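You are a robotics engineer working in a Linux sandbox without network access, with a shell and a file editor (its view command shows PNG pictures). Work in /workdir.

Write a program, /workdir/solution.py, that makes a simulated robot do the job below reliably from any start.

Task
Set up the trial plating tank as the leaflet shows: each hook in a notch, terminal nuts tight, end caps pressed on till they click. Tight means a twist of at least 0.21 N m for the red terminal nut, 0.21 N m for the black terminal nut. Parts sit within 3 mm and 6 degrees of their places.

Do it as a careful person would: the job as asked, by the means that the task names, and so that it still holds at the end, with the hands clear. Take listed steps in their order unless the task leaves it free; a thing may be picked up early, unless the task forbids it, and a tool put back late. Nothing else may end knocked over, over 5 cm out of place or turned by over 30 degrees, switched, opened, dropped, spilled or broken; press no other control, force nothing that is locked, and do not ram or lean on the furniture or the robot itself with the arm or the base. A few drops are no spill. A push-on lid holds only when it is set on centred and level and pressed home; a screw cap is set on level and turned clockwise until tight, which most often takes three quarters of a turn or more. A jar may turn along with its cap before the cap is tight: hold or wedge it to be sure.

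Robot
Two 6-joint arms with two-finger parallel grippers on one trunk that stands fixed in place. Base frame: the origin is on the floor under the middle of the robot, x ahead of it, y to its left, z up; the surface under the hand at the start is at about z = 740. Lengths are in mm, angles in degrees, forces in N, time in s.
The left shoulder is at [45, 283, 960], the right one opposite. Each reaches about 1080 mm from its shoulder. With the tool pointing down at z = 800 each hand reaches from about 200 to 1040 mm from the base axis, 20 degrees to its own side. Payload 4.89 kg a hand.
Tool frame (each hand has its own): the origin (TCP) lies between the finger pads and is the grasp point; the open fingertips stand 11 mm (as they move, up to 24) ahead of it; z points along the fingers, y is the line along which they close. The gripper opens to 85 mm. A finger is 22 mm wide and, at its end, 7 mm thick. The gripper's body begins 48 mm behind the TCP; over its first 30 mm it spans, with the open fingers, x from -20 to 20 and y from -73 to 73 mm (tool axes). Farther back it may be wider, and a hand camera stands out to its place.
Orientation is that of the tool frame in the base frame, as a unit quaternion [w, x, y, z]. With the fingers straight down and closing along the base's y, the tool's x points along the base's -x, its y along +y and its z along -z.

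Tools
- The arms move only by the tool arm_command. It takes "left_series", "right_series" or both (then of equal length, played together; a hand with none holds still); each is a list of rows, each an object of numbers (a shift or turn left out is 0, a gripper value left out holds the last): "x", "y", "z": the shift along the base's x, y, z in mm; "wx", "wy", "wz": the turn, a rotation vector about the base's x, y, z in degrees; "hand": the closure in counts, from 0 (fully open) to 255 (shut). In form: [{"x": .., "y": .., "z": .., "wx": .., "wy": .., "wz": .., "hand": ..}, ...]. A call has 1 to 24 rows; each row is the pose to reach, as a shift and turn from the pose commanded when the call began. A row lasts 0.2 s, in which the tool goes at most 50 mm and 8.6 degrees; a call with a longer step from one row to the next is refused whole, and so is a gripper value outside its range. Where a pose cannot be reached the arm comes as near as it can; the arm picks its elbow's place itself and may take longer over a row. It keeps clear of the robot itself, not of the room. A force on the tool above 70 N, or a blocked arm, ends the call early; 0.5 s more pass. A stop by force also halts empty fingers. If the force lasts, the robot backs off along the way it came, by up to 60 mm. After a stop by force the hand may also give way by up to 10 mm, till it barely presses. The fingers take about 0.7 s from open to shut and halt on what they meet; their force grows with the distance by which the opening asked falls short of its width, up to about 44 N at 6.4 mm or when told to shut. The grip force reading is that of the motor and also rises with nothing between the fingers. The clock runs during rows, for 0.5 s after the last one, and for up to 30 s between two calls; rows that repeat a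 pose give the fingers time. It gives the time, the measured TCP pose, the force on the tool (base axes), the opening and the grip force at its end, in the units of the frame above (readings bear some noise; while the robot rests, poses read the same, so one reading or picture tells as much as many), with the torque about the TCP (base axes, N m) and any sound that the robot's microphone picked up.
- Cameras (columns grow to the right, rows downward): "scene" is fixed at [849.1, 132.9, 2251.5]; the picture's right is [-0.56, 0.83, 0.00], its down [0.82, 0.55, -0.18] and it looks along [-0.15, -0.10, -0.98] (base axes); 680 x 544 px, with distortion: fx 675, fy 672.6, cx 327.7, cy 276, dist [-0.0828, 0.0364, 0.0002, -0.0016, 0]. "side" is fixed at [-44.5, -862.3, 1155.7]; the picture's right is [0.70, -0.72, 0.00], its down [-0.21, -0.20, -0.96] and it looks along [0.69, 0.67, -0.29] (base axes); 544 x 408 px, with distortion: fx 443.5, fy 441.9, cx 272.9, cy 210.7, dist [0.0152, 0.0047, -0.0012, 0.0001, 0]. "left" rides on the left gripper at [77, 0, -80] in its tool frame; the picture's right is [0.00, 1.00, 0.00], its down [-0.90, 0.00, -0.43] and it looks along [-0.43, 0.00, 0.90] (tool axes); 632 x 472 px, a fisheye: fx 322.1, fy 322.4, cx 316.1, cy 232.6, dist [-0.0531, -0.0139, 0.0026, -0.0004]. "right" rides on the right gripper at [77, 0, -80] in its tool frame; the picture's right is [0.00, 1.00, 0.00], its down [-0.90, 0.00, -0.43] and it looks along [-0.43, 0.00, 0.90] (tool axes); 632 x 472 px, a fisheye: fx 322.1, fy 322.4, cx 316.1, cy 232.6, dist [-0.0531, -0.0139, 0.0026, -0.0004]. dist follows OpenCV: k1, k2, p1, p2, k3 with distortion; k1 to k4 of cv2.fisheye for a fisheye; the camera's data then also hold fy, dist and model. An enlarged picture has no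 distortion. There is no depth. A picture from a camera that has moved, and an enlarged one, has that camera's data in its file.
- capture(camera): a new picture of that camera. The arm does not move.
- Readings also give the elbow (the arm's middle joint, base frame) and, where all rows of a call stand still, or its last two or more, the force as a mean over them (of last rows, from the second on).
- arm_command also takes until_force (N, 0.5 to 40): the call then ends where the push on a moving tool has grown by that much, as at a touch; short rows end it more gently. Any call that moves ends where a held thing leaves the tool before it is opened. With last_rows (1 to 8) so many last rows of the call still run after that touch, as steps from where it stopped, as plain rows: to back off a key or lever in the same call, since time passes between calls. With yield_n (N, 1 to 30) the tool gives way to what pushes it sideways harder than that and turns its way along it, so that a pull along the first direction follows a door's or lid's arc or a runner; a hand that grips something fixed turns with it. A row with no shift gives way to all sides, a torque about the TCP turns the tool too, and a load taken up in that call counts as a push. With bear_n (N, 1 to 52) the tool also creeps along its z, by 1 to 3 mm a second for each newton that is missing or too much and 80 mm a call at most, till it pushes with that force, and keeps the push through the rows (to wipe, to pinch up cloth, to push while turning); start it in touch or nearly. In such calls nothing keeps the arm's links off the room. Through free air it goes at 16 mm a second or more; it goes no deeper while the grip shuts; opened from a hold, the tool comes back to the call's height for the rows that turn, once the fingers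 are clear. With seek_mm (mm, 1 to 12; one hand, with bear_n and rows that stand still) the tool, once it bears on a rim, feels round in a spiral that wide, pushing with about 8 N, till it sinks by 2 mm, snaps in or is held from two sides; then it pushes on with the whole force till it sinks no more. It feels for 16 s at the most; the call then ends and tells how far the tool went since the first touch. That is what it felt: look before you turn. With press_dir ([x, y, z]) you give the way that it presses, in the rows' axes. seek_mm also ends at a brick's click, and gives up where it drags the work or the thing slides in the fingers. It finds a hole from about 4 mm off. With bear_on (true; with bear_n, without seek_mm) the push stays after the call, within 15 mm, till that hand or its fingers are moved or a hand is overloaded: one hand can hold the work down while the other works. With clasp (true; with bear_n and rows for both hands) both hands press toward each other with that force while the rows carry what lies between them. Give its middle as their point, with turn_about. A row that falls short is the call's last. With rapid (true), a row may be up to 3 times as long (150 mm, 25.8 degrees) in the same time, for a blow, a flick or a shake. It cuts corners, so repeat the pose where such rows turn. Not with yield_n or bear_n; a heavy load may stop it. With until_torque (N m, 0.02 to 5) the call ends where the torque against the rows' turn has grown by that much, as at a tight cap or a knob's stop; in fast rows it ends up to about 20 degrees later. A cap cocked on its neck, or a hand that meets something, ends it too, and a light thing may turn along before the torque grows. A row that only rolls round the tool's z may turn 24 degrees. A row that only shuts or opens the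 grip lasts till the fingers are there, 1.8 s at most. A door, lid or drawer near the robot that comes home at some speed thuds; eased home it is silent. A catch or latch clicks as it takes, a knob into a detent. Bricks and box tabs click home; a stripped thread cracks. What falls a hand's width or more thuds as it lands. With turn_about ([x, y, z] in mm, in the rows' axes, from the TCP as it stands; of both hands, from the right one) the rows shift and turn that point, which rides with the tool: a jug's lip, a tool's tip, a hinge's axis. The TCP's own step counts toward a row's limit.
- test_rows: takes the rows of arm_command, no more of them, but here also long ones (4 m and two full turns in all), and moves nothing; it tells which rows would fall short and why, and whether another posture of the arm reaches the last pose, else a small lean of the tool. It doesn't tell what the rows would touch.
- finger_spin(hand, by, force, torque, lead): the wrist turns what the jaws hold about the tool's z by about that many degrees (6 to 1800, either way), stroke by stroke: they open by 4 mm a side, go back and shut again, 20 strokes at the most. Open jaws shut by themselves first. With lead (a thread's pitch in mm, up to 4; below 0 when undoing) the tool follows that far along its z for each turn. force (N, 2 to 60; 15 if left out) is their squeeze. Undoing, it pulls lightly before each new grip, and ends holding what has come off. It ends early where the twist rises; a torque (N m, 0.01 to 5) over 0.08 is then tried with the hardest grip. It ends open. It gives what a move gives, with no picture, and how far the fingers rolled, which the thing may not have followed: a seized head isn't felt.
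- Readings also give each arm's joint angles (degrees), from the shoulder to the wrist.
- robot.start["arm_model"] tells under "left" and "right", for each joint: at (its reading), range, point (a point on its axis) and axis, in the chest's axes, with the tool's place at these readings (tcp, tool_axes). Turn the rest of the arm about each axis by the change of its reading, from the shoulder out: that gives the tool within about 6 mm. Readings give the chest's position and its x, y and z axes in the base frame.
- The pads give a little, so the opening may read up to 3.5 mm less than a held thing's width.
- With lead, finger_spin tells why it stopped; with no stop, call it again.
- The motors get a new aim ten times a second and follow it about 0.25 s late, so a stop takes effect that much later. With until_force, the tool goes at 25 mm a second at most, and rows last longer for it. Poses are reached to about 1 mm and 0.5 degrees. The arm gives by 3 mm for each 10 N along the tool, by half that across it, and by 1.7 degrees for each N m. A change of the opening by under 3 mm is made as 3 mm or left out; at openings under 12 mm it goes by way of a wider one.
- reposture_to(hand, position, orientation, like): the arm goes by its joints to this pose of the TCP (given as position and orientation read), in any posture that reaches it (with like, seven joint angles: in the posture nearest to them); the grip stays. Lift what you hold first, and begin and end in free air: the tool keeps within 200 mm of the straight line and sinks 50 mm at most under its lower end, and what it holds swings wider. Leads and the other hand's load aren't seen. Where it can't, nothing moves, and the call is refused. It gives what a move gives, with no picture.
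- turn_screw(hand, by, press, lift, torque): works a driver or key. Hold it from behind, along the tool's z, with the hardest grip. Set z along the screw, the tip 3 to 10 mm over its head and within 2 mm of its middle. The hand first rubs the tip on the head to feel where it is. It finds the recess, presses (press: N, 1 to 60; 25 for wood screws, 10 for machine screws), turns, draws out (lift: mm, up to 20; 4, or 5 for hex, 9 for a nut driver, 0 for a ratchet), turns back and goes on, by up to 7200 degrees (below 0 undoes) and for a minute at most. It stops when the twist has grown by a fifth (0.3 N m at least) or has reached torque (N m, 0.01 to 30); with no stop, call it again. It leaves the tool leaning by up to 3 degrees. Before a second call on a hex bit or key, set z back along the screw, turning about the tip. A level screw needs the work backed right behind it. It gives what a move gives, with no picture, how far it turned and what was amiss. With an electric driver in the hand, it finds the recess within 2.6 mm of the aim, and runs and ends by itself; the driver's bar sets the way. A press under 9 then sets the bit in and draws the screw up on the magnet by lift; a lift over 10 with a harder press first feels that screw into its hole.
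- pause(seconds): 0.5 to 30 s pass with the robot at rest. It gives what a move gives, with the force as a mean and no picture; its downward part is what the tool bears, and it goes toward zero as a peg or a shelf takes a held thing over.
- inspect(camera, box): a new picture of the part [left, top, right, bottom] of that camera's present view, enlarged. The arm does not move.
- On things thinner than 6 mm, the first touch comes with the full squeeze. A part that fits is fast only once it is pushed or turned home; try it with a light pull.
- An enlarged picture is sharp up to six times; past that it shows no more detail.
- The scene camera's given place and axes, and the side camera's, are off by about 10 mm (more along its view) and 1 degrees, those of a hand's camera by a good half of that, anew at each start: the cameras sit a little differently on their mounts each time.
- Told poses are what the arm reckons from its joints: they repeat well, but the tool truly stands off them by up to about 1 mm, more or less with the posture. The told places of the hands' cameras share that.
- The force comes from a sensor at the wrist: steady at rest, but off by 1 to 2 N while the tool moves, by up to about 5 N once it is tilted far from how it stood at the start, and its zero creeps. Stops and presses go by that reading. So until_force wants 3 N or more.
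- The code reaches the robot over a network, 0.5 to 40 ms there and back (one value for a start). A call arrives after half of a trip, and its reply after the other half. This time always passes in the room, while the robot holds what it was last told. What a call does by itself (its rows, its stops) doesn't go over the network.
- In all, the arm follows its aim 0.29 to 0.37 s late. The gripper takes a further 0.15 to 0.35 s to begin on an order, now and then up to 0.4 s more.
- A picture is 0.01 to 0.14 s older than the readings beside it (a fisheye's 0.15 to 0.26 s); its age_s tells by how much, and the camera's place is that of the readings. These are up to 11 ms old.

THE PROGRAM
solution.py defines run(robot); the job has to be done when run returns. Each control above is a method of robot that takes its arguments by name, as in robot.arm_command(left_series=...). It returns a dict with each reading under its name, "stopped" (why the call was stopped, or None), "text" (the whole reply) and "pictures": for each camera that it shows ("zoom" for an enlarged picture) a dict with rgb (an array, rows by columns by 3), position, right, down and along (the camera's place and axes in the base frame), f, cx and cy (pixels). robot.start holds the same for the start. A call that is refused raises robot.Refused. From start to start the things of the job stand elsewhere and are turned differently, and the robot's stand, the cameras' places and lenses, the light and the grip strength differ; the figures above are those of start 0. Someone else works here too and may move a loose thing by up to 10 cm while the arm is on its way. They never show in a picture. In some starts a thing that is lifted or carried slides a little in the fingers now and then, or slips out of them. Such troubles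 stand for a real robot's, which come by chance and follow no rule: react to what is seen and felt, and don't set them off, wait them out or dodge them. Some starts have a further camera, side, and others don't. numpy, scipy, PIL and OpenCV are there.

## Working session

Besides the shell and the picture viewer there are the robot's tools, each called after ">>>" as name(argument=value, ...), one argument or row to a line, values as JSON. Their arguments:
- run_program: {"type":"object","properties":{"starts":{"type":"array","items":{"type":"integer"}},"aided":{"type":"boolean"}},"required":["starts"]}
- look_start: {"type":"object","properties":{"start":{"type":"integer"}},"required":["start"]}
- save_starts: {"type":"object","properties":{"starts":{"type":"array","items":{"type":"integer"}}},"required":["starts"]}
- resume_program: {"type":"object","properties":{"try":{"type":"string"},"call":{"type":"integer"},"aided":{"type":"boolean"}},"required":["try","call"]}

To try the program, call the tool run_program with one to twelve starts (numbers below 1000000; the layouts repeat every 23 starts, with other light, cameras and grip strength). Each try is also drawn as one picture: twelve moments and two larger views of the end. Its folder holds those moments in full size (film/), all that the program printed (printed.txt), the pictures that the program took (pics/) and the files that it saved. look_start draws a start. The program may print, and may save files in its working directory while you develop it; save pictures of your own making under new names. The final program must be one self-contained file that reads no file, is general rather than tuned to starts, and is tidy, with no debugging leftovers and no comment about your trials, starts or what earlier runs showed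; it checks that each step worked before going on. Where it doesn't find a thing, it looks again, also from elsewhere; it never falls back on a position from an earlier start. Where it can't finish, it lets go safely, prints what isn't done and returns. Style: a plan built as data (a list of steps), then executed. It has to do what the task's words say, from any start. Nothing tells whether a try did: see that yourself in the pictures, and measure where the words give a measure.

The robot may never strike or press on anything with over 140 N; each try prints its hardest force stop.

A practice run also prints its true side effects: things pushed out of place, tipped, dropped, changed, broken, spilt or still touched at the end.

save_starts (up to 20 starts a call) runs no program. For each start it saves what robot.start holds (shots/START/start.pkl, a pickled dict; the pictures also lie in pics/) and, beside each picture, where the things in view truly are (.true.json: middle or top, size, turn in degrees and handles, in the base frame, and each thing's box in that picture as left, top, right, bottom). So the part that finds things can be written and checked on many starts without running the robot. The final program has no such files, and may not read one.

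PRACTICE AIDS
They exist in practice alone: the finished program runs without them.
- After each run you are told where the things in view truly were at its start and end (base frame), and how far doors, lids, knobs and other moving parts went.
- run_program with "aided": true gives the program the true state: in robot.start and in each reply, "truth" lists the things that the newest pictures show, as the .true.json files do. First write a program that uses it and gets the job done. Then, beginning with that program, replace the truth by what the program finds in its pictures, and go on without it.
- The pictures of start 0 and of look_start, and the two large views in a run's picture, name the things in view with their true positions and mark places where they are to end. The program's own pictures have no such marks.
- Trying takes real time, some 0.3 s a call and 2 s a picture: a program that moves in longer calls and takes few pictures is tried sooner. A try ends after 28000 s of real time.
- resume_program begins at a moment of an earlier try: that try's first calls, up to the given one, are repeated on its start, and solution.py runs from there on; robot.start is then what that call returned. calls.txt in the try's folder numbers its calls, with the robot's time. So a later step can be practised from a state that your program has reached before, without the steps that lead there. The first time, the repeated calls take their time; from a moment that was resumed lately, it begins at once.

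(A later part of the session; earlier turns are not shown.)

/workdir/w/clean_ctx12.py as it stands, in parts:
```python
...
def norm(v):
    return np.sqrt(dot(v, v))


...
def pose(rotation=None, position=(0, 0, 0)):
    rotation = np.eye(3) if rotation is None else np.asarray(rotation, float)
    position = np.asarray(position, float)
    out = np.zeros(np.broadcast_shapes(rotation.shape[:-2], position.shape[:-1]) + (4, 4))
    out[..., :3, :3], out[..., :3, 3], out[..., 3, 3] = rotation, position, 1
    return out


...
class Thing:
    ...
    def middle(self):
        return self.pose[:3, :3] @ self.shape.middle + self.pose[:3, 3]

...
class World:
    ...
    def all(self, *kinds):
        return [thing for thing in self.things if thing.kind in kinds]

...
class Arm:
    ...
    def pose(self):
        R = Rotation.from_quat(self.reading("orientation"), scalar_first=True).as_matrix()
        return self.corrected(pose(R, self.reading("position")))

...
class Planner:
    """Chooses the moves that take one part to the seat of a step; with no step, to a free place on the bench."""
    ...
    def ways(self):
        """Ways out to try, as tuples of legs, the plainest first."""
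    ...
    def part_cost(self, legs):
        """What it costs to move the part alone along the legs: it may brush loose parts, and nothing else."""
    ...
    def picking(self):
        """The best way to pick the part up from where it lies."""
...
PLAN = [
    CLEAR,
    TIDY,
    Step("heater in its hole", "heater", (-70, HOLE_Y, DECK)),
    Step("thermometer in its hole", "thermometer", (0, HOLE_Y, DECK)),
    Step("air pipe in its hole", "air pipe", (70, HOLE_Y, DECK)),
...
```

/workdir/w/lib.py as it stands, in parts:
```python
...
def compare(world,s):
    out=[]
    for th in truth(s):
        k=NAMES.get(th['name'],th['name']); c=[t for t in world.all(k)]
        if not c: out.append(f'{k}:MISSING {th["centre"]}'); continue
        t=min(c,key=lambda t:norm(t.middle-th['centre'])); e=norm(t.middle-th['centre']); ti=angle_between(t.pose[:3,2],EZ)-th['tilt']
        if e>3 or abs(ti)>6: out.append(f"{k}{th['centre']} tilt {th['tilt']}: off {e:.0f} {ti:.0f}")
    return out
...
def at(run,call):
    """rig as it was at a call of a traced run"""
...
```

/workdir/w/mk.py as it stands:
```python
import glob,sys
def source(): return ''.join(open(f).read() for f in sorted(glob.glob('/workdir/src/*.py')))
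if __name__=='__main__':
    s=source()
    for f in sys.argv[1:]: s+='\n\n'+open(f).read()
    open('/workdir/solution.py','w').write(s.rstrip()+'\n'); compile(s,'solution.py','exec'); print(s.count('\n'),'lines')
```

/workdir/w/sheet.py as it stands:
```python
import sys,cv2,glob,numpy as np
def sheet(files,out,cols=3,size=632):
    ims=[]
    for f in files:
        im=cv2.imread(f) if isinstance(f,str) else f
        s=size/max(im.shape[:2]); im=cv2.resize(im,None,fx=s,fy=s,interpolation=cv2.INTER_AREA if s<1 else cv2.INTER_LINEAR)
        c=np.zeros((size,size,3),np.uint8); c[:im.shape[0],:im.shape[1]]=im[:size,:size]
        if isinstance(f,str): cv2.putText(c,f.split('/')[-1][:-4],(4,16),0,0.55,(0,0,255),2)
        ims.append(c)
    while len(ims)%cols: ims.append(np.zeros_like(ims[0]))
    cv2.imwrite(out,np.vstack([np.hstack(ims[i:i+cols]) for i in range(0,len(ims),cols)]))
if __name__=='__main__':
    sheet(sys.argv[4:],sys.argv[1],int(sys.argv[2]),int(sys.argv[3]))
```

```bash
cd /workdir; cat src/60_scout.py; cat src/75_room.py
```

```text
# ---------------------------------------------------------------------------------------------
# Looking: the overview, close looks, and the search for what is missing
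# ---------------------------------------------------------------------------------------------

OVERVIEW = {  # the camera's place, the spot of the bench that it looks at, its heading
    "right": [((420, -200, 1200), (560, -150), 0), ((330, -100, 1200), (330, -100), 0),
              ((380, -20, 1170), (600, -130), -20), ((560, 50, 1230), (680, -120), -60),
              ((620, -150, 1250), (760, -200), -30), ((710, -100, 1260), (880, -170), -20),
              ((750, -330, 1260), (920, -380), 0), ((740, -430, 1260), (900, -620), -30),
              ((740, -620, 1260), (890, -540), 30), ((600, -680, 1220), (880, -620), 10),
              ((620, -620, 1220), (720, -450), 80), ((420, -620, 1170), (600, -420), 60),
              ((560, -480, 1220), (490, -340), 100), ((440, -620, 1200), (330, -600), 100),
              ((520, -720, 1220), (520, -680), 20), ((330, -500, 1200), (350, -620), -20),
              ((400, -500, 1220), (500, -480), 0), ((350, -380, 1170), (600, -330), 30),
              ((450, -300, 1170), (820, -150), 10), ((600, -380, 1250), (760, -400), 0),
              ((480, -330, 1200), (620, -500), -45), ((600, -280, 1220), (480, -280), -70),
              ((330, -250, 1200), (330, -400), -60)],
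    "left": [((420, 200, 1200), (560, 200), 0), ((330, 250, 1200), (330, 100), -40), ((380, 20, 1170), (620, 130), 20),
             ((560, -50, 1230), (700, 120), 60), ((560, 160, 1220), (490, 20), -100), ((450, 200, 1170), (820, 50), -10),
             ((620, 150, 1250), (760, 200), 30), ((720, 130, 1260), (870, 130), 20), ((720, 330, 1260), (880, 500), 40),
             ((600, 380, 1250), (760, 330), 0), ((760, 560, 1260), (880, 480), -20), ((620, 600, 1220), (740, 350), -80),
             ((560, 520, 1220), (430, 430), -100), ((520, 650, 1220), (520, 560), -20), ((420, 620, 1170), (620, 380), -60),
             ((330, 480, 1200), (430, 480), 0), ((420, 420, 1200), (350, 420), -40), ((350, 380, 1170), (600, 330), -30),
             ((400, 250, 1200), (400, 450), 70)],
}
SURVEYED = {-1: 740, 1: 600}  # how far to the right and to the left these pictures show the bench well
UNSEEN = Shape([box((200, 1500), 1500, (0, 900)), box((800, 1500), 1500, (0, 1000)), box((880, 1500), 1500, (0, 1120))],
               grain=900)
LIKELY, SURE, CONFIRMED = 0.44, 0.57, 0.46
APART = 330  # how far to either side of the tank other people's things begin
IN_PLACE = (30, 15)  # how far a fixture may be left shifted and turned


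def disc(middle, radius):
    return middle + np.vstack([radius * bearing(np.arange(0, 360, 30)), radius / 2 * bearing(np.arange(15, 360, 60)), [0 * EZ]])


class Scout:
    def __init__(self, rig):
        self.rig, self.world, self.combed = rig, rig.world, []

    def missing(self):
        known = [thing.kind for thing in self.world.things] + [arm.held.kind for arm in self.rig.arms if arm.held]
        counts = {kind: count - known.count(kind) for kind, count in STOCK.items()}
        return {kind: count for kind, count in counts.items() if count > 0}

    @property
    def headroom(self):
        """How high a thing that has not been found may stand."""
        return max((160 if kind in INSTRUMENTS + ("rack", "stand") else 60 for kind in self.missing()), default=0)

    def overview(self, astray=0.0):
        """Pictures of the whole bench, from places that may be that far from the usual ones."""
        views = []
        for arm in self.rig.arms:
            arm.other.park()
            for eye, spot, way in OVERVIEW[arm.name]:
                aside = self.rig.random.uniform(-astray, astray, (2, 3)) * (1, 1, 0)
                with suppress(Setback):
                    arm.travel(arm.aimed(eye + aside[0], (*spot, BENCH) + aside[1], way, 17))
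                    views.append(arm.picture())
        return views

    def survey(self):
        """Calibrate the cameras and find everything."""
        self.world.things = [Thing("unseen", UNSEEN, np.eye(4))]
        views = self.overview()
        calibrate(self.rig.arms, views)
        self.world.things = []
        finder = Finder(self.world, views)
        for kind in FIXTURES[:-1]:
            finder.find(kind, 1, LIKELY)
        if not self.world.all("tank"):
            raise Setback("the tank was not found")
        for arm in self.rig.arms:
            arm.cast[:] = colour_cast(self.world, [view for view in views if view.hand == arm.name])
        found = self.harvest(finder, LIKELY)
        finder.find("cradle", 1, LIKELY - 0.05)
        self.note_clutter(finder)
        self.sift(finder, found)
        self.follow_up(finder)
        self.note_clutter(finder)

    def harvest(self, finder, least):
        """Find what is missing in these views; what was found may account for what hid another."""
        found = []
        while True:
            new = [thing for kind, count in self.missing().items() if kind not in FIXTURES
                   for thing in finder.find(kind, count, least)]
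            found += new
            if not any(thing.kind in HANGERS for thing in new):
                return found

    def note_clutter(self, finder):
        """Take strong lines that nothing accounts for as the tops of other things; tall ones reach to the wall."""
        lines, weights = finder.unexplained(400)
        points, whose = along_lines(lines, 5)
        height, gap = points[:, 2] - self.world.top, self.world.gaps(points, 0, far=200, bench=False, clutter=False)
        apart = (np.abs(points[:, 1] - self.world.tank.middle[1]) > APART) & (gap > 45)
        apart &= (height < 55) | (points[:, 0] > self.world.wall - 330)
        least = np.where(apart, 3.2, np.where(height < 30, 6, 20))
        points = points[(height > 3) & (gap > 9) & (weights[whose] > least)]
        tall = points[points[:, 2] > self.world.top + 40]
        tall = tall[self.world.gaps(tall, 0, far=60, bench=False, clutter=False) > 45]
        cells = np.unique((tall // 12).astype(int), axis=0) * 12 + 6
        backs = [np.array([x, y, z]) + (back, 0, -drop) for x, y, z in cells for drop in np.arange(0, z - self.world.top, 20)
                 for back in (range(0, 200, 25) if x > self.world.wall - 260 else (0,))]
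        backs = np.unique(np.reshape(backs, (-1, 3)) // 8, axis=0) * 8 + 4
        self.world.clutter = cKDTree(np.vstack([points, backs, *(self.flank(side, tall) for side in SIDES)]))
        self.world.bystanders = cKDTree(self.bystanders(lines[weights > 15]))

    def bystanders(self, lines):
        """Points on raised lines away from the tank, and past the ends of long ones, as round ends leave no lines."""
        lines = lines[lines[..., 2].min(1) > self.world.top + 6]
        long = lines[norm(lines[:, 1] - lines[:, 0]) > 50]
        ends = np.reshape([long + past * unit(long - long[:, ::-1]) for past in range(2, 23, 5)], (-1, 3))
        points = np.vstack([along_lines(lines, 4)[0], ends])
        points = points[np.abs(points[:, 1] - self.world.tank.middle[1]) > APART]
        return points[self.world.gaps(points, 0, bench=False, clutter=False) > 4]

    def flank(self, side, tall):
        """Points that fill one end of the bench, where the overview shows too little: low in
        front, and near the wall as high as a standing card, from the first tall thing on."""
        world, things = self.world, self.world.without(*self.world.all("shelf", "leaflet"))
        reach = max((side * thing.skin[:, 1]).max() for thing in things) + 60
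        grid = np.mgrid[world.front:world.wall:30, reach:1100:30, 10:290:30].reshape(3, -1).T
        beyond, tall = grid[:, 1] > SURVEYED[side], tall[(side * tall[:, 1] > reach) & (tall[:, 0] > world.wall - 330)]
        behind = (grid[:, 1] > (side * tall[:, 1]).min(initial=np.inf)) & (grid[:, 0] > tall[:, 0].min(initial=np.inf))
        return grid[behind | beyond & ((grid[:, 2] < 80) | (grid[:, 0] > world.wall - 330))] * (1, side, 1) + world.top * EZ

    def sift(self, finder, found):
        """Look closely at doubtful finds; where one proves false, the next best gets its turn."""
        for _ in range(4):
            doubtful = sorted((thing for thing in found if thing.score < SURE), key=lambda thing: thing.score)
            if all([self.confirm(thing) for thing in doubtful if thing.score < SURE]):
                return
            found = self.harvest(finder, LIKELY)

    def follow_up(self, finder, wanted=None):
        """Look closely at the likeliest places for what is still missing."""
        x, y = np.meshgrid(np.arange(self.world.front + 20, self.world.wall - 10, 20), np.arange(-760, 560, 20))
        cells = np.c_[x.ravel(), y.ravel(), np.full(x.size, self.world.top + 14)]
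        cells = cells[self.world.gaps(cells, 0, bench=False, clutter=False) > 1]
        for shelf in self.world.all("shelf"):
            under = apply(inverse(shelf.pose), cells)
            cells = cells[(under[:, 0] < 60) | (np.abs(under[:, 1]) > 215)]
        blind = np.clip(1 - sum(view.sees(cells, self.world.things) for view in finder.views) / 7, 0.02, 1)
        around = cdist(cells, cells) < 75
        for _ in range(14):
            kinds = [kind for kind in self.missing() if kind not in FIXTURES and wanted in (None, kind)]
            if not kinds:
                self.combed = []
                return
            lines, weights = finder.lines
            points, whose = along_lines(lines, 5)
            hints = [(points, np.minimum(weights[whose], 8) / 12 * (points[:, 2] < self.world.top + 120))]
            hints += [(spot[None], 14 / (2 + rank)) for kind in kinds if kind in SMALL
                      for rank, spot in enumerate(finder.spots(SPOTS[kind])[:4])]
            signs = sum(((cdist(cells[:, :2], p[:, :2]) < 14) * w).sum(1) for p, w in hints)
            kin = [group for group in (HANGERS + SMALL + ("rack",), INSTRUMENTS + BARS + ("stand",))
                   if set(group) & set(kinds)]
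            kin = np.array([thing.middle for thing in self.world.all("tank", *sum(kin, ()))])
            unvisited = 0.12 ** (cdist(cells, np.reshape(self.combed, (-1, 3))) < 85).sum(1)
            promise = (blind + np.minimum(signs, 3)) * unvisited * np.exp(-cdist(cells, kin).min(1) / 130)
            near = around[(around @ promise).argmax()]
            place = np.average(cells[near], 0, promise[near] + 1e-9)
            self.combed.append(place)
            self.comb(place, 85, cells[near][np.argsort(-promise[near])[:24]])

    def comb(self, place, radius, points=None, views=()):
        """Look at a place from all sides and find what is missing there."""
        ring = disc(place, radius)
        views = list(views) + self.look(ring if points is None else points, 6, ring, views)
        found = self.harvest(Finder(self.world, views), CONFIRMED) if len(views) > 2 else []
        for thing in found:
            if thing.score < SURE - 0.05 and norm(thing.middle - place) > 20:
                self.confirm(thing, False)

    def search(self, kind, place):
        """Find a lost part again: round the place, else in the tank, else over the whole bench."""
        self.comb(np.array([place[0], place[1], self.world.top + 14]), 140)
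        if kind in self.missing():
            floor = apply(self.world.tank.pose, [(x, y, 22) for x in range(-105, 106, 35) for y in range(-85, 81, 33)])
            self.comb(floor.mean(0), 125, floor, self.look(floor, 7, disc(floor.mean(0), 125)))
        if kind in self.missing():
            finder = Finder(self.world, self.overview(50))
            self.sift(finder, self.harvest(finder, LIKELY))
            self.follow_up(finder, kind)

    def take_stock(self, place):
        """See where the tank and all loose parts are; those that are gone may be in the way at this place of the tank."""
        self.relocate(self.world.tank)
        self.mind_rack()
        for part in self.world.loose:
            self.confirm(part, False)
        if set(self.missing()) - set(FIXTURES):
            self.comb(apply(self.world.tank.pose, place), 110)

    def mind_rack(self, place=None):
        """The rack is light and easily pushed: find it again, unless it is far from the place of concern."""
        for rack in self.world.all("rack"):
            if place is None or rack.distance(place)[0] < 120:
                with suppress(Setback):
                    self.relocate(rack)

    def confirm(self, thing, comb=True):
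        """Look closely at a thing and mend its pose; if it is not there, forget it and look round."""
        points = apply(thing.pose, thing.shape.points)
        frame_points = np.vstack([points, disc(thing.middle, 45)])
        views, points = [], points[::max(1, len(points) // 40)]
        for count in (3, 2):
            views += self.look(points, count, frame_points, views, (thing,))
            best = Finder(self.world, views).best_twin([thing.kind], thing.pose, (thing,))
            if best.score > CONFIRMED + 0.05 * (count == 3):
                thing.pose, thing.score = best.pose, best.score
                self.refresh(views, thing)
                return True
        self.world.things.remove(thing)
        if comb:
            self.comb(np.array([*thing.middle[:2], self.world.top + 14]), 110, None, views)
        return False

    def refresh(self, views, but):
        """Mend the poses of the rack and of other loose things where these views show them well."""
        finder = Finder(self.world, views)
        for thing in self.world.all("rack") + self.world.loose:
            points, share = apply(thing.pose, thing.shape.points[::7]), 0.25 if thing.kind == "rack" else 0.6
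            if thing is not but and sum(view.sees(points, self.world.without(thing)).mean() > share for view in views) > 2:
                better = finder.tested(thing.kind, thing.pose, thing.kind == "rack", (thing,))
                if better.score > SURE - 0.05:
                    thing.pose, thing.score = better.pose, better.score

    def relocate(self, fixture):
        """Find a fixture again that may have shifted. If it has been pushed far, it must go back."""
        points = apply(fixture.pose, fixture.shape.points[::len(fixture.shape.points) // 60])
        finder = Finder(self.world, self.look(points, 5, np.vstack([points, disc(fixture.middle, 170)]), (), (fixture,)))
        found = [finder.tested(fixture.kind, finder.tested(fixture.kind, fixture.pose, True, [fixture]).pose, False, [fixture])]
        if found[0].score < LIKELY:
            with self.world.supposing([fixture, *self.world.riders(fixture)]):
                found = finder.find(fixture.kind, 1, LIKELY - 0.1)
        if not found:
            raise Setback(f"the {fixture.kind} was not found again")
        before, T = fixture.pose, found[0].pose
        self.world.carry(fixture, T @ turn(EZ, 180) if fixture.kind == "rack" and T[:3, 0] @ before[:3, 0] < 0 else T)
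        if fixture.home is None and not alike(before, fixture.pose, *IN_PLACE):
            fixture.home = before

    def viewpoints(self, arm, points, frame_points, count, earlier, skip=(), hand=None):
        """Tool poses from which an arm's camera sees the points from sides other than those of the
        earlier eyes, and their worth. The other arm's hand may be in the way, and stay there."""
        target = (frame_points.min(0) + frame_points.max(0)) / 2
        ways = np.array([bearing(a) * np.sin(t) + EZ * np.cos(t) for t in np.radians((9, 24, 40, 56))
                         for a in np.arange(0, 360, 60 if t < 0.2 else 24)])
        nearest = max(230, 2.3 * norm(frame_points - target).max())
        eyes = np.vstack([target + ways * (nearest + further) for further in (0, 100, 220)])
        poses = arm.aimed(eyes[:, None], target, np.arange(0, 360, 45))
        q = arm.joints(poses)
        usable = np.isfinite(q[..., 0]) & (poses[..., 2, 2] < -0.45)
        balls = gripper_balls(round(arm.opening))
        usable &= (apply(poses, balls[:, :3])[..., 2] - balls[:, 3]).min(-1) > self.world.top + self.headroom * (not hand)
        others = [thing for thing in self.world.without(*skip)
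                  if thing.kind in FIXTURES + ("leaflet",) or norm(thing.middle - target) < thing.shape.radius + 70]
        seen = np.ones((len(eyes), len(points)), bool)
        for other in others + [hand] * bool(hand):
            local = inverse(other.pose)
            seen &= ~other.shape.hides(np.tile(apply(local, points), (len(eyes), 1)),
                                       np.repeat(apply(local, eyes), len(points), 0)).reshape(seen.shape)
        ways, need = unit(eyes - target), np.ones(len(points))
        merit = (nearest / norm(eyes - target)) ** 0.6 * (0.7 + 0.3 * ways[:, 2])
        for eye in earlier:
            merit *= np.clip(np.sin(np.radians(angle_between(ways, eye - target))) / (0.9 if hand else 0.57), 0.1, 1)
        chosen, worth, last = [], 0, arm.angles
        while len(chosen) < count and usable.any():
            gain = merit * (seen @ need + 0.01) * usable.any(1)
            k = gain.argmax()
            options = np.nonzero(usable[k])[0]
            gap = arm.clearance(q[k, options], bool(arm.other.held)) - 10 * bool(hand)
            usable[k] = False
            if gap.max() > 18:
                effort = norm((q[k, options] - last) * (1, 1, 1, 1, 1, 0.7)) + 1e3 * (gap < 18) - 4 * gap
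                chosen.append(poses[k, options[effort.argmin()]])
                last, worth, need = q[k, options[effort.argmin()]], worth + gain[k], need * np.where(seen[k], 0.65, 1)
                merit *= np.clip(angle_between(ways, ways[k]) / 35, 0.1, 1)
        return chosen, worth

    def look(self, points, count, frame_points=None, earlier=(), skip=()):
        """Pictures of the points from different sides, with the frame's points in them."""
        frame_points = points if frame_points is None else frame_points
        plans = [(arm, *self.viewpoints(arm, points, frame_points, count, [view.eye for view in earlier], skip))
                 for arm in self.rig.arms if not arm.held]
        arm, poses, _ = max(plans, key=lambda plan: plan[2] * (1 if plan[0].parked else 1.15))
        views = []
        while poses:
            with suppress(Setback):
                arm.travel(poses.pop(int(norm(arm.joints(np.array(poses)) - arm.angles).argmin())))
                views.append(arm.picture(frame_points))
        return views


# ---------------------------------------------------------------------------------------------
# Making room for a part that lies too cramped for a plain grip
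# ---------------------------------------------------------------------------------------------

HANDLES = {  # where the fingertips go to pinch a fixture from above, the line of closing, the width
    "rack": [((x, y, 103), EY, 14) for x in (0, -45, 45) for y in (-33, 33)] + [((x, 0, 100), EX, 10) for x in (-113, 113)],
    "tank": [((0, -101.4, 106), EY, 5.8), ((0, 81.1, 113), EY, 47.1), ((-126, 0.7, 113), EX, 38), ((126, 0.7, 113), EX, 38)],
}
FAIR, COSTLY, SLIDE_COST = 10.0, 16.0, 3.0


def sliding(rig, fixture, goal):
    """The best way to slide a fixture to a pose. It had better not sweep anything along."""
    world, way, best = rig.world, goal[:3, 3] - fixture.pose[:3, 3], NO_MOVE
    riders, poses = world.riders(fixture), between(fixture.pose, goal, 10)
    skin, skip = apply(poses, fixture.shape.surface(4)), [fixture, *riders]
    if world.clearance(skin, 0, [*skip, *world.loose], 5, bench=False, clutter=False).min() < 2:
        return NO_MOVE
    swept = sum(fixture.shape.distance(apply(inverse(poses), part.skin)).min() < min(fixture.distance(part.skin).min(), 1) - 1.5
                for part in world.loose if part not in riders)
    cost = SLIDE_COST + norm(way) / 100 + 3 * swept + 2 * world.snags(skin, 3).max() + (fixture.kind == "tank")
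    for (tip, axis, width), flip, arm in itertools.product(HANDLES[fixture.kind], SIDES, rig.arms):
        hold = pose(frame(-EZ, cross(flip * axis, -EZ)), tip + EZ * finger_reach(width))
        effort = (strain(arm, fixture.pose[None] @ hold, width + 10, None, [fixture])[0]
                  + strain(arm, poses @ hold, width + 10, None, [*skip, *world.loose]).max()
                  + 5 * (1 - abs(unit(way) @ fixture.pose[:3, :3] @ axis)) + norm(cross(hold[:3, 3], axis)[2:]) / 100)
        best = cheapest([best, Move(cost + effort, "slide", fixture, arm, goal, hold, width, 10)])
    return best


def returning(rig, fixture):
    """The best way to slide a fixture back to its place, or as near to it as can be."""
    moves = (sliding(rig, fixture, goal) for goal in (fixture.home, *moved(fixture.home, 20 * bearing(np.arange(0, 360, 45)))))
    return next((move for move in moves if move.action), NO_MOVE)


def taking_out(rig, part):
    """The best way to pick a part up just to put it down in the open."""
    move = Planner(rig, part).picking()
    return move if move.cost < FAIR else cheapest([move, Planner(rig, part, skewed=True).picking()])


def hemmed_in(rig, part):
    """Is a part so near the tank that it cannot be got at, whatever else is taken away?"""
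    with rig.world.supposing([other for other in rig.world.loose if other is not part]):
        return rig.world.tank.distance(part.skin).min() < 70 and taking_out(rig, part).cost >= FAIR


def sliding_clear(rig, part, neighbours):
    """The best way to slide the rack or the tank so that a part can be got at, its neighbours aside."""
    world, best = rig.world, NO_MOVE
    goals = [(fixture, fixture.pose @ shift(*distance * way)) for fixture in world.all(*HANDLES)
             if fixture.distance(part.middle)[0] < 300 for way in bearing(np.arange(0, 360, 90)) for distance in (60, 110, 160)]
    slides = [sliding(rig, fixture, goal) for fixture, goal in goals
              if apply(goal, fixture.shape.skin)[:, 0].min() > min(max(300, world.front + 20), fixture.skin[:, 0].min() - 1)]
    for skewed in (False, True):
        for slide in sorted(slides, key=lambda move: move.cost):
            if slide.cost + REST_COST + 2 * skewed < best.cost:
                with world.supposing(neighbours):
                    world.carry(slide.part, slide.pose)
                    after = Planner(rig, part, skewed=skewed).picking().cost
                best = cheapest([best, replace(slide, cost=slide.cost + after)])
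    return best


def making_room(rig, part, waiting=()):
    """The best next move to get a cramped part into the open: take it with a skewed grip, take a
    neighbour away, or slide a fixture. The waiting parts are those that this one is in the way of."""
    world, best = rig.world, taking_out(rig, part)
    if best.cost < FAIR:
        return best
    gaps = {other: other.distance(part.skin).min() for other in world.loose if other is not part and other not in waiting}
    neighbours = sorted((other for other in gaps if gaps[other] < 90), key=gaps.get)
    if neighbours:
        with world.supposing(neighbours):
            alone = taking_out(rig, part).cost
        if alone < best.cost - 1:
            for other in neighbours:
                move = making_room(rig, other, (*waiting, part))
                if move.action:
                    return move
    slide = sliding_clear(rig, part, neighbours)
    return slide if slide.cost < best.cost + 1 else best


def uncovering(rig, move, waiting=()):
    """The move, unless its part has another lying on it: then the one that takes that away."""
    for other in rig.world.burdens(move.part) if move.action == "pick" else ():
        first = NO_MOVE if other in waiting else taking_out(rig, other)
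        if first.cost < COSTLY:
            return uncovering(rig, first, (*waiting, move.part))
    return move


def swings(move):
    """Does the move lift a bar so far from its middle, for the depth of its bite, that it would swing in the fingers?"""
    if move.action != "pick" or move.part.kind not in BARS:
        return False
    along, _, height = apply(move.hold, EZ * finger_reach(move.width))
    return abs(along) + 2 * max(height, 0) > 33


def centring(rig, move):
    """The move, unless its bar would swing: then one that just draws the bar to where its middle can be got at."""
    world, bar, draws = rig.world, move.part, []
    if not swings(move) or bar.pose[2, 2] < 0.9 or bar.middle[2] > world.top + 30 or len(bar.failed) > 2:
        return move
    gaps = partial(world.clearance, radii=0, skip=[bar], far=2, bench=False, clutter=False)
    for run, way in itertools.product((45, 25, 11), bearing(heading(bar.pose) + np.arange(0, 360, 90))):
        legs = [2 * EZ, run * way, -2 * EZ]
        shifts = along_legs(legs)
        if (np.isfinite(strain(move.arm, moved(bar.pose @ move.hold, shifts), move.width + move.gape, None, [bar])).all()
                and gaps(bar.skin + shifts[:, None]).min() > min(gaps(bar.skin), 0) - 1):
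            with world.supposing():
                bar.pose = moved(bar.pose, run * way)
                after = Planner(rig, bar).picking()
            if not swings(after):
                draws.append(replace(move, cost=after.cost, action="draw", way_out=np.cumsum(legs, 0)))
    return cheapest(draws) if cheapest(draws).cost < COSTLY else move


def fishing(rig, part, step):
    """The best next move to get a part out of the tank or off it. What bars the way is taken off, the last first."""
    move = Planner(rig, part, step if part.kind == step.kind else None).picking()
    move = move if move.action else taking_out(rig, part)
    covers = [thing for one in PLAN[::-1] for thing in rig.world.all(*BARS, *SMALL, *HANGERS) if thing.seat is one]
    if move.action or not covers:
        return move
    with rig.world.supposing(covers):
        worthwhile = taking_out(rig, part).action
    return Planner(rig, covers[0]).picking() if worthwhile else NO_MOVE
```

```bash
cd /workdir; export OMP_NUM_THREADS=1 OPENBLAS_NUM_THREADS=1; python3 w/tr.py '030_start95' -v | cut -c1-300 | tail -30; cat > w/q20.py <<'E'
from lib import *
rig=at('030_start95',10000); W=rig.world
for t in W.things: print(t.kind,t.middle.round(),round(t.score,2),t.pose[:3,2].round(2))
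print(compare(W,95))
h=W.all('heater')[0]
pl=Planner(rig,h,PLAN[2]); print(PLAN[2].kind,pl.holders,pl.ways, pl.part_cost(pl.ways[0]))
print(pl.picking().cost)
c=W.clutter; W.clutter=None
print('no clutter',Planner(rig,h,PLAN[2]).picking().cost)
W.clutter=c
P=c.data; near=P[norm(P-h.middle)<200]; print(len(near)); 
print(near[near[:,2]>830].round()[:80])
E
python3 w/q20.py
```

```text
030_start95  | = find [<tank [583,52,811] z[-0.0,-0.0,1.0] s0.65>] | = find [<shelf [1006,31,1491] z[-0.01,0.0,1.0] s0.57>] | = find [<rack [684,-257,797] z[-0.0,-0.0,1.0] s0.64>] | = find [<stand [644,395,796] z[-0.0,0.0,1.0] s0.66>] | = find [<heater [702,398,821] z[0.0,-0.0,1.0] s0.56>] | = find 
 c128 > confirm <panel [866,-408,754] z[0.76,-0.65,-0.01] s0.51> | = confirm True
 c138 > confirm <anode [739,-465,745] z[0.19,-0.96,0.2] s0.51> | = confirm True
 c147 > confirm <anode [587,-171,744] z[-0.37,0.91,0.21] s0.52> | = confirm True
 c157 > confirm <anode [539,-197,744] z[-0.47,-0.86,0.21] s0.52> | = confirm True
 c166 > confirm <red nut [389,-35,751] z[-0.02,-0.01,1.0] s0.55> | = confirm True
 c176 > confirm <air pipe [644,395,817] z[0.0,-0.0,1.0] s0.56> | = confirm True
 c185 > confirm <heater [702,398,821] z[0.0,-0.0,1.0] s0.56> | = confirm True
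 c194 > confirm <cap [495,-64,749] z[-0.0,0.02,1.0] s0.57> | = confirm True
 c203 > confirm <anode bar [720,208,762] z[0.0,-0.01,1.0] s0.57> | = confirm True | missing {} [[1.03,1.0,0.96] [0.99,1.0,0.98]]
#-2@297
#-1@297
#0@297
 c212 > look_again heater [<heater [702,398,821] z[-0.0,0.0,1.0] s0.72>]
 c212 > confirm <heater [702,398,821] z[-0.0,0.0,1.0] s0.72> | = confirm True
 c221 > look_again heater [<heater [702,398,821] z[-0.0,-0.0,1.0] s0.71>]
 c221 > confirm <heater [702,398,821] z[-0.0,-0.0,1.0] s0.71> | = confirm True
 c230 > look_again heater [<heater [702,398,820] z[-0.0,0.0,1.0] s0.69>]
 c230 > confirm <heater [702,398,820] z[-0.0,0.0,1.0] s0.69> | = confirm True
 c239 > look_again heater [<heater [702,398,821] z[-0.0,0.0,1.0] s0.71>]
#-1@420 | END
tank [583.  52. 811.] 0.65 [-0. -0.  1.]
shelf [1006.   31. 1491.] 0.57 [-0.01  0.    1.  ]
leaflet [895.  31. 970.] 0.0 [0.5  0.   0.87]
rack [ 684. -257.  797.] 0.64 [-0. -0.  1.]
stand [644. 395. 796.] 0.66 [-0.  0.  1.]
heater [702. 398. 821.] 0.71 [-0.  0.  1.]
air pipe [644. 395. 817.] 0.69 [-0.  0.  1.]
anode bar [720. 208. 762.] 0.65 [-0.   -0.01  1.  ]
anode bar [574. 267. 758.] 0.61 [-0.07  0.    1.  ]
cathode bar [720. 321. 748.] 0.62 [0.   0.02 1.  ]
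panel [ 585. -415.  743.] 0.59 [-0.68 -0.69  0.22]
panel [ 552. -304.  743.] 0.6 [0.87 0.44 0.22]
panel [ 866. -408.  754.] 0.75 [ 0.76 -0.65  0.  ]
anode [ 733. -398.  744.] 0.57 [0.97 0.14 0.22]
anode [ 587. -171.  745.] 0.67 [-0.37  0.9   0.22]
anode [ 539. -197.  745.] 0.73 [-0.48 -0.85  0.22]
red nut [389. -35. 751.] 0.6 [-0.   -0.01  1.  ]
red nut [ 828. -278.  750.] 0.59 [-0.02  0.01  1.  ]
black nut [ 465. -328.  750.] 0.66 [-0.01 -0.01  1.  ]
thermometer [765. 522. 798.] 0.85 [-0.  0. -1.]
cap [ 498. -147.  749.] 0.6 [0.01 0.01 1.  ]
cap [494. -64. 750.] 0.67 [0.   0.01 1.  ]
cap [ 501. -202.  749.] 0.71 [0.01 0.01 1.  ]
anode [ 739. -465.  745.] 0.66 [ 0.18 -0.96  0.21]
cradle [721. 250. 748.] 0.51 [-0. -0.  1.]
[]
heater [Thing(kind='stand', shape=<_sol.Shape object at 0x7f32fc454e10>, pose=array([[  0.05,   1.  ,  -0.  , 643.95],
       [ -1.  ,   0.05,   0.  , 394.62],
       [  0.  ,   0.  ,   1.  , 740.59],
       [  0.  ,   0.  ,   0.  ,   1.  ]]), score=0.657463212167063, seat=None, confirmed=False, failed=[], rests=0, home=None)] [((np.float64(-0.24843127664342726), np.float64(0.15803672877677383), np.float64(124.99965322469156)),)] inf
inf
no clutter 1.096717415845648
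325
[[708. 393. 955.]
 [716. 388. 836.]
 [716. 388. 852.]
 [716. 388. 876.]
 [716. 388. 892.]
 [716. 388. 916.]
 [716. 388. 932.]
 [716. 388. 956.]]
```

```bash
cd /workdir; export OMP_NUM_THREADS=1 OPENBLAS_NUM_THREADS=1; cat src/50_lines.py | sed -n 60,158p; grep -n "def unexplained" -A22 src/55_detect.py; cat > w/q21.py <<'E'
from lib import *
rig=at('030_start95',10000); W=rig.world
P=W.clutter.data
m=(P[:,2]>850)&(np.abs(P[:,1])<560)&(P[:,0]<900)
print(P[m].round())
E
python3 w/q21.py
```

```text
        rays, base = (T[..., :3, :3] @ sights[..., None])[..., 0], T[:, 1, :3, 3] - T[:, 0, :3, 3]
        normals = cross(rays, base[:, None])
        return 520 * (normals[:, 0] * rays[:, 1]).sum(1) / norm(normals.reshape(-1, 6))

    x = np.zeros(24)
    for scale in (8, 4, 2, 1, 0.6, 0.4, 0.4, 0.4, 0.4):
        miss = misses(x)
        J = np.stack([(misses(x + step * 1e-3) - miss) / 1e-3 for step in np.eye(24)], 1)
        weight = 1 / (1 + (miss / scale) ** 2) ** 2 / max(scale, 0.5) ** 2
        x -= np.linalg.solve(J.T @ (J * weight[:, None]) + np.eye(24), J.T @ (weight * miss) + x)
    if np.median(np.abs(misses(x))) > 1.5:
        raise Setback("the cameras' pictures do not agree")
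    for view in views:
        arms[HANDS.index(view.hand)].place(view)


def segments(view):
    """Sight lines to both ends of each straight edge in a picture."""
    lab = cv2.cvtColor(cv2.GaussianBlur(view.rgb, (0, 0), 0.6), cv2.COLOR_RGB2LAB)
    finder = cv2.createLineSegmentDetector(cv2.LSD_REFINE_STD, 1.0, 0.6, 0.9)
    taken, kept = np.zeros(lab.shape[:2], np.uint8), [np.zeros((0, 2, 2))]
    for channel in (lab[..., 0], lab[..., 2]):
        found = finder.detect(channel)[0]
        ends = np.zeros((0, 2, 2)) if found is None else found.reshape(-1, 2, 2)
        ends = ends[norm(ends[:, 1] - ends[:, 0]) > 9]
        along = np.clip(np.linspace(ends[:, 0], ends[:, 1], 9).round().astype(int), 0, view.size - 1)
        kept.append(ends[taken[along[..., 1], along[..., 0]].mean(0) < 0.6])
        cv2.polylines(taken, list(ends.round().astype(np.int32)), False, 1, 3)
    return view.rays(np.concatenate(kept))


def raise_lines(views, top, votes=2.3):
    """Lines in space (ends) and their weights, from the edges on which enough views agree."""
    rays = [segments(view).astype(np.float32) for view in views]
    normals = [unit(cross(r[:, 0], r[:, 1])).astype(np.float32) for r in rays]
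    centres = np.array([view.eye + view.rays(view.size / 2) * (view.eye[2] - top) for view in views])
    lines, weights = [], []
    for i, view in enumerate(views):
        guesses = [np.zeros((0, 6))]
        for j, other in enumerate(views):
            base = (other.eye - view.eye).astype(np.float32)
            if norm(base) < 25 or norm(centres[i] - centres[j]) > 430:
                continue
            ends = rays[i].transpose(1, 0, 2)
            slopes = ends @ normals[j].T
            with np.errstate(divide="ignore", invalid="ignore"):
                ranges = (normals[j] @ base) / slopes
                height = float(view.eye[2] - top) + ranges * ends[..., 2:]
            p, q = np.nonzero(((ranges > 80) & (height > -8) & (height < 400)).all(0)
                              & (np.abs(normals[i] @ normals[j].T) < 0.992))
            seen, run = ranges[:, p, q, None] * ends[:, p] - base, rays[j][:, 1] - rays[j][:, 0]
            run /= dot(run, run)[:, None]
            at = dot(seen, run[q]) / norm(seen) - dot(rays[j][:, 0], run)[q]
            low, high = at.min(0), at.max(0)
            length, shared = high - low, np.minimum(high, 1) - np.maximum(low, 0)
            keep = (shared > 0.5 * np.minimum(length, 1)) & (shared > 0.2 * np.maximum(length, 1))
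            p, q = p[keep], q[keep]
            guesses.append(np.column_stack([p, np.full(len(p), j), ranges[:, p, q].T, slopes[:, p, q].T]))
        guesses = np.concatenate(guesses).astype(np.float32)
        guesses = guesses[np.argsort(guesses[:, 0], kind="stable")]
        for group in np.split(guesses, np.nonzero(np.diff(guesses[:, 0]))[0] + 1):
            if len(group) < votes:
                continue
            ranges, slopes = group[:, 2:4], group[:, 4:]
            near, far = ((ranges[:, k, None] - ranges[:, k]) * slopes[:, k] / 0.9 for k in (0, 1))
            agree = np.maximum(0, 1 - np.maximum(near * near, far * far))
            score = np.maximum.reduceat(agree, np.r_[0, np.nonzero(np.diff(group[:, 1]))[0] + 1], axis=1).sum(1)
            if score.max() >= votes:
                trust = agree[score.argmax()][:, None] * slopes ** 2
                lines.append(view.eye + ((trust * ranges).sum(0) / trust.sum(0))[:, None] * rays[i][int(group[0, 0])])
                weights.append(score.max())
    return merged(np.array(lines).reshape(-1, 2, 3), np.array(weights))


def merged(lines, weights):
    """One line for each bundle of lines that run together."""
    lengths, ways = norm(lines[:, 1] - lines[:, 0]), unit(lines[:, 1] - lines[:, 0])
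    left, result = np.ones(len(lines), bool), []
    for k in np.argsort(-weights * np.sqrt(lengths)):
        if left[k]:
            near = np.nonzero(left & (np.abs(ways @ ways[k]) > 0.99))[0]
            at = (lines[near] - lines[k, 0]) @ ways[k]
            off = norm(lines[near] - lines[k, 0] - at[..., None] * ways[k]).max(1)
            bundle = (off < 1.6) & (at.max(1) > 1) & (at.min(1) < lengths[k] - 1)
            left[near[bundle]] = False
            span = np.percentile(at[bundle].min(1), 20), np.percentile(at[bundle].max(1), 80)
            result.append(np.r_[(lines[k, 0] + np.outer(span, ways[k])).ravel(), weights[k] * np.sqrt(bundle.sum())])
    result = np.array(result).reshape(-1, 7)
    return result[:, :6].reshape(-1, 2, 3), result[:, 6]


def along_lines(lines, pitch):
    """Points along lines, and the number of the line of each."""
    counts = np.maximum(1, np.round(norm(lines[:, 1] - lines[:, 0]) / pitch)).astype(int)
    whose = np.repeat(np.arange(len(lines)), counts)
    share = (np.arange(len(whose)) - np.repeat(np.cumsum(counts) - counts, counts) + 0.5) / counts[whose]
    return lines[whose, 0] + share[:, None] * (lines[whose, 1] - lines[whose, 0]), whose


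205:    def unexplained(self, height):
206-        """Those lines in space, up to a height, that no known thing accounts for."""
207-        if self._lines is None:
208-            self._lines = raise_lines(self.views, self.world.top, 2.3 if len(self.views) > 9 else 1.7)
209-        lines, weights = self._lines
210-        points = np.linspace(lines[:, 0], lines[:, 1], 5, axis=1)
211-        gap = self.world.gaps(points, 0, far=3, bench=False, clutter=False)
212-        free = ((gap < 1.8).sum(1) < 4) & (points[..., 2].min(1) < self.world.top + height)
213-        return lines[free], weights[free]
214-
215-    def spots(self, tint):
216-        """Spots of a tint that no known thing accounts for, the plainest first."""
217-        if self._spots is None:
218-            self._spots = colour_spots(self.views, self.world.top)
219-            self._spots["pale"] += [pair for pair in self._spots["bright"] if self.world.in_tank(pair[0], 40)]
220-        found = [(strength / (1 + sum(view.sees(spot[None], self.world.things)[0] for view in self.views)), spot)
221-                 for spot, strength in self._spots[tint] if 2 < self.world.gaps(spot[None], 0, bench=False, clutter=False)[0]
222-                 and self.world.gaps(spot[None], 0)[0] < 24]
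223-        return [spot for _, spot in sorted(found, key=lambda pair: -pair[0])]
224-
225-    def possible(self, kind, poses, give=4.0, skip=()):
226-        """Which poses stand in nothing else, and do not float."""
227-        if kind in FIXTURES:
[[708. 393. 955.]
 [716. 388. 852.]
 [716. 388. 876.]
 [716. 388. 892.]
 [716. 388. 916.]
 [716. 388. 932.]
 [716. 388. 956.]]
```

```bash
cd /workdir; python3 w/tr.py '030_start110' | cut -c1-2500; python3 w/tr.py '030_start110' 1 1 -v | cut -c1-330; ls runs/030_start110 runs/030_start110/film; tail -5 runs/030_start110/printed.txt
```

```text
030_start110 (cf)(cf)(cf)(cf)(cf)(cf)(cf)(comb) #-2 #-1 #0 ks0, #1 k<DROP[676,406,798]>(SEARCH)(comb)[thermometer[674,403,750]z0.13 s0.55] khs0, #2 ks0, #3 ks1, #4 ks0, #5 ks<DROP[766,21,941]>(SEARCH)(comb)[anode bar[664,-69,822]z-0.31 s0.69] kr(cf) kr(cf(comb)[anode bar[407,315,750]z-0.02 s0.65] no) ks0, k<unshi F 0.37 n36><g2 0.19 0.67 [1.3,23.9,0.1,-0.4,0.1,-19.7] n37><g2 0.09 0.69 [15.8,50.1,1.0,1.5,0.2,-46.2] n38>hs0, #6 kr(cf) ks8,T #7 ks8,T #8 kr(cf) ks8,T #9 ks3,* #10 ks4,* #11 ks4,* #12 khs1, #13 khs1, #14 k<shut 20.40><g2 0.65 0.67 [0.8,0.9,1.8,-0.0,4.7,-0.4] n85>r(cf) khs-0, #15 khs0, #16 kh<g2 0.75 0.75 [0.0,-3.4,-1.0,2.4,-0.1,1.8] n100>hs-0, #17 kr(cf) kh<g2 0.45 0.71 [-0.7,-5.7,-0.1,3.9,-0.6,-0.7] n110>hs<DROP[508,-34,932]>(SEARCH)(comb)[anode[487,-128,751]z0.0 s0.59] khs2, #18 k(reloc)(cf)<c1325 the anode did not come free> k<unshi F 0.29 n120><g2 0.33 0.69 [-0.4,-64.9,-36.1,45.5,0.3,-0.9] n121>h<g2 0.20 0.71 [1.8,-64.9,-32.1,43.3,-0.4,3.1] n122>h<g2 0.18 0.55 [4.0,89.8,-41.8,-61.3,1.7,-3.2] n123>h<g2 0.18 0.74 [2.0,-84.6,-70.4,68.3,-2.1,3.9] n124>h<g2 0.21 0.33 [0.0,0.0,0.0,0.0,0.0,0.0] n125>r(cf(comb)[anode[390,-180,744]z0.22 s0.65] no) k<DROP[390,-180,776]>(SEARCH)(comb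)[anode[391,-181,745]z0.22 s0.59] khs-0, #-1 review<ss False 0.56 [0.1,0.5,0.4,-0.2,0.0,12.1] n133><ss False 0.71 [0.5,0.5,0.5,-0.2,0.0,12.6] n134>(cf)<ss True 0.39 [-0.2,1.0,-0.3,-0.1,0.1,-74.9] n135><ss True 0.45 [1.0,-0.6,-0.3,-0.1,0.2,-0.2] n143>(reloc) #-2 #-1 #0 ks0, .. #-1 review<ss True 0.40 [-0.1,1.0,-0.3,-0.0,0.1,-74.9] n148>(reloc) #-1 END@3557
030_start110 
#1@346
 c241 > pick pick thermometer l c5.4 w32 tip[0,-7,11] rel105 tilt22 at[712,429,755] | sight True 0.57 [-0.2,-0.2,0.2] n5 | LOAD left 0.00 32.00 <thermometer [676,406,798] z[0.84,0.53,0.12] s0.00>
 c255 > search thermometer [676.44,406.19,797.72]
 c255 > comb [676.44,406.19,753.03] 140 | = find [<thermometer [674,403,750] z[0.89,0.43,0.13] s0.55>]
 c274 > pick pick thermometer l c6.5 w32 tip[0,-7,11] rel105 tilt22 at[712,421,755] | sight True 0.55 [0.0,-0.2,0.5] n6 | unshifted True 0.76 31.10 n7
 c287 > hand_over pass thermometer r c3.9 w32 tip[0,0,5] rel0 tilt52 at[532,-12,935] | gauge 2 0.70 0.70 [0.0,-0.5,-0.2,-2.1,0.1,-2.6] n8
 c301 > seat seat thermometer r c0.0 w32 tip[0,0,5] rel0 tilt0 at[749,-84,862] | align 0.57 [0.2,-0.1] [[0.5,0.5]] | gauge 2 0.63 0.63 [-0.5,-0.1,-0.7,-0.1,0.0,0.0] n9 | lower 0.06 [2.4,0.6,4.3] | align 0.59 [0.4,-0.1] [[0.7,0.3]] | shows_seated True 0.62 [-0.0,0.1,-0.6,-0.1,-0.1,-75.0] n10
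#1@3514
runs/030_start110:
calls.txt
film
film.png
log.json
n001_c216.jpg
n002_c225.jpg
n003_c230.jpg
n004_c241.jpg
n005_c246.jpg
n006_c278.jpg
n007_c287.jpg
n008_c293.jpg
n009_c308.jpg
n010_c319.jpg
n011_c325.jpg
n012_c334.jpg
n013_c339.jpg
n014_c350.jpg
n015_c357.jpg
n016_c365.jpg
n017_c371.jpg
n018_c380.jpg
n019_c385.jpg
n020_c393.jpg
n021_c399.jpg
n022_c408.jpg
n023_c413.jpg
n024_c421.jpg
n025_c451.jpg
n026_c460.jpg
n027_c464.jpg
n028_c483.jpg
n029_c491.jpg
n030_c495.jpg
n031_c537.jpg
n032_c545.jpg
n033_c550.jpg
n034_c559.jpg
n035_c564.jpg
n036_c572.jpg
n037_c577.jpg
n038_c585.jpg
n039_c594.jpg
n040_c609.jpg
n041_c618.jpg
n042_c624.jpg
n043_c632.jpg
n044_c636.jpg
n045_c653.jpg
n046_c661.jpg
n047_c666.jpg
n048_c666.jpg
n049_c686.jpg
n050_c694.jpg
n051_c700.jpg
n052_c700.jpg
n053_c720.jpg
n054_c728.jpg
n055_c731.jpg
n056_c750.jpg
n057_c758.jpg
n058_c765.jpg
n059_c765.jpg
n060_c784.jpg
n061_c792.jpg
n062_c797.jpg
n063_c797.jpg
n064_c813.jpg
n065_c821.jpg
n066_c826.jpg
n067_c826.jpg
n068_c842.jpg
n069_c850.jpg
n070_c856.jpg
n071_c856.jpg
n072_c872.jpg
n073_c880.jpg
n074_c886.jpg
n075_c900.jpg
n076_c905.jpg
n077_c912.jpg
n078_c917.jpg
n079_c927.jpg
n080_c934.jpg
n081_c950.jpg
n082_c955.jpg
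n083_c964.jpg
n084_c970.jpg
n085_c981.jpg
n086_c1002.jpg
n087_c1010.jpg
n088_c1016.jpg
n089_c1031.jpg
n090_c1036.jpg
n091_c1045.jpg
n092_c1050.jpg
n093_c1056.jpg
n094_c1062.jpg
n095_c1076.jpg
n096_c1081.jpg
n097_c1090.jpg
n098_c1095.jpg
n099_c1103.jpg
n100_c1110.jpg
n101_c1117.jpg
n102_c1131.jpg
n103_c1136.jpg
n104_c1145.jpg
n105_c1151.jpg
n106_c1161.jpg
n107_c1165.jpg
n108_c1183.jpg
n109_c1191.jpg
n110_c1197.jpg
n111_c1204.jpg
n112_c1239.jpg
n113_c1247.jpg
n114_c1255.jpg
n115_c1269.jpg
n116_c1274.jpg
n117_c1283.jpg
n118_c1290.jpg
n119_c1330.jpg
n120_c1342.jpg
n121_c1347.jpg
n122_c1356.jpg
n123_c1365.jpg
n124_c1374.jpg
n125_c1381.jpg
n126_c1426.jpg
n127_c1458.jpg
n128_c1466.jpg
n129_c1472.jpg
n130_c1487.jpg
n131_c1492.jpg
n132_c1501.jpg
n133_c1515.jpg
n134_c1527.jpg
n135_c1537.jpg
n136_c1537.jpg
n137_c1537.jpg
n138_c1537.jpg
n139_c1537.jpg
n140_c1537.jpg
n141_c1537.jpg
n142_c1537.jpg
n143_c1537.jpg
n144_c1557.jpg
n145_c1566.jpg
n146_c1571.jpg
n147_c1582.jpg
n148_c1595.jpg
n149_c1595.jpg
n150_c1595.jpg
n151_c1595.jpg
n152_c1595.jpg
n153_c1595.jpg
n154_c1595.jpg
n155_c1595.jpg
n156_c1595.jpg
n157_c1595.jpg
pics
printed.txt
snaps.pkl
solution.py
state.pkl
survey.pkl
trace.txt

runs/030_start110/film:
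00_0s.png
01_68s.png
02_121s.png
03_296s.png
04_580s.png
05_807s.png
06_1111s.png
07_1386s.png
08_2063s.png
09_2819s.png
10_3129s.png
11_3557s.png
The tank is set up.
2522 257 1611 356
```

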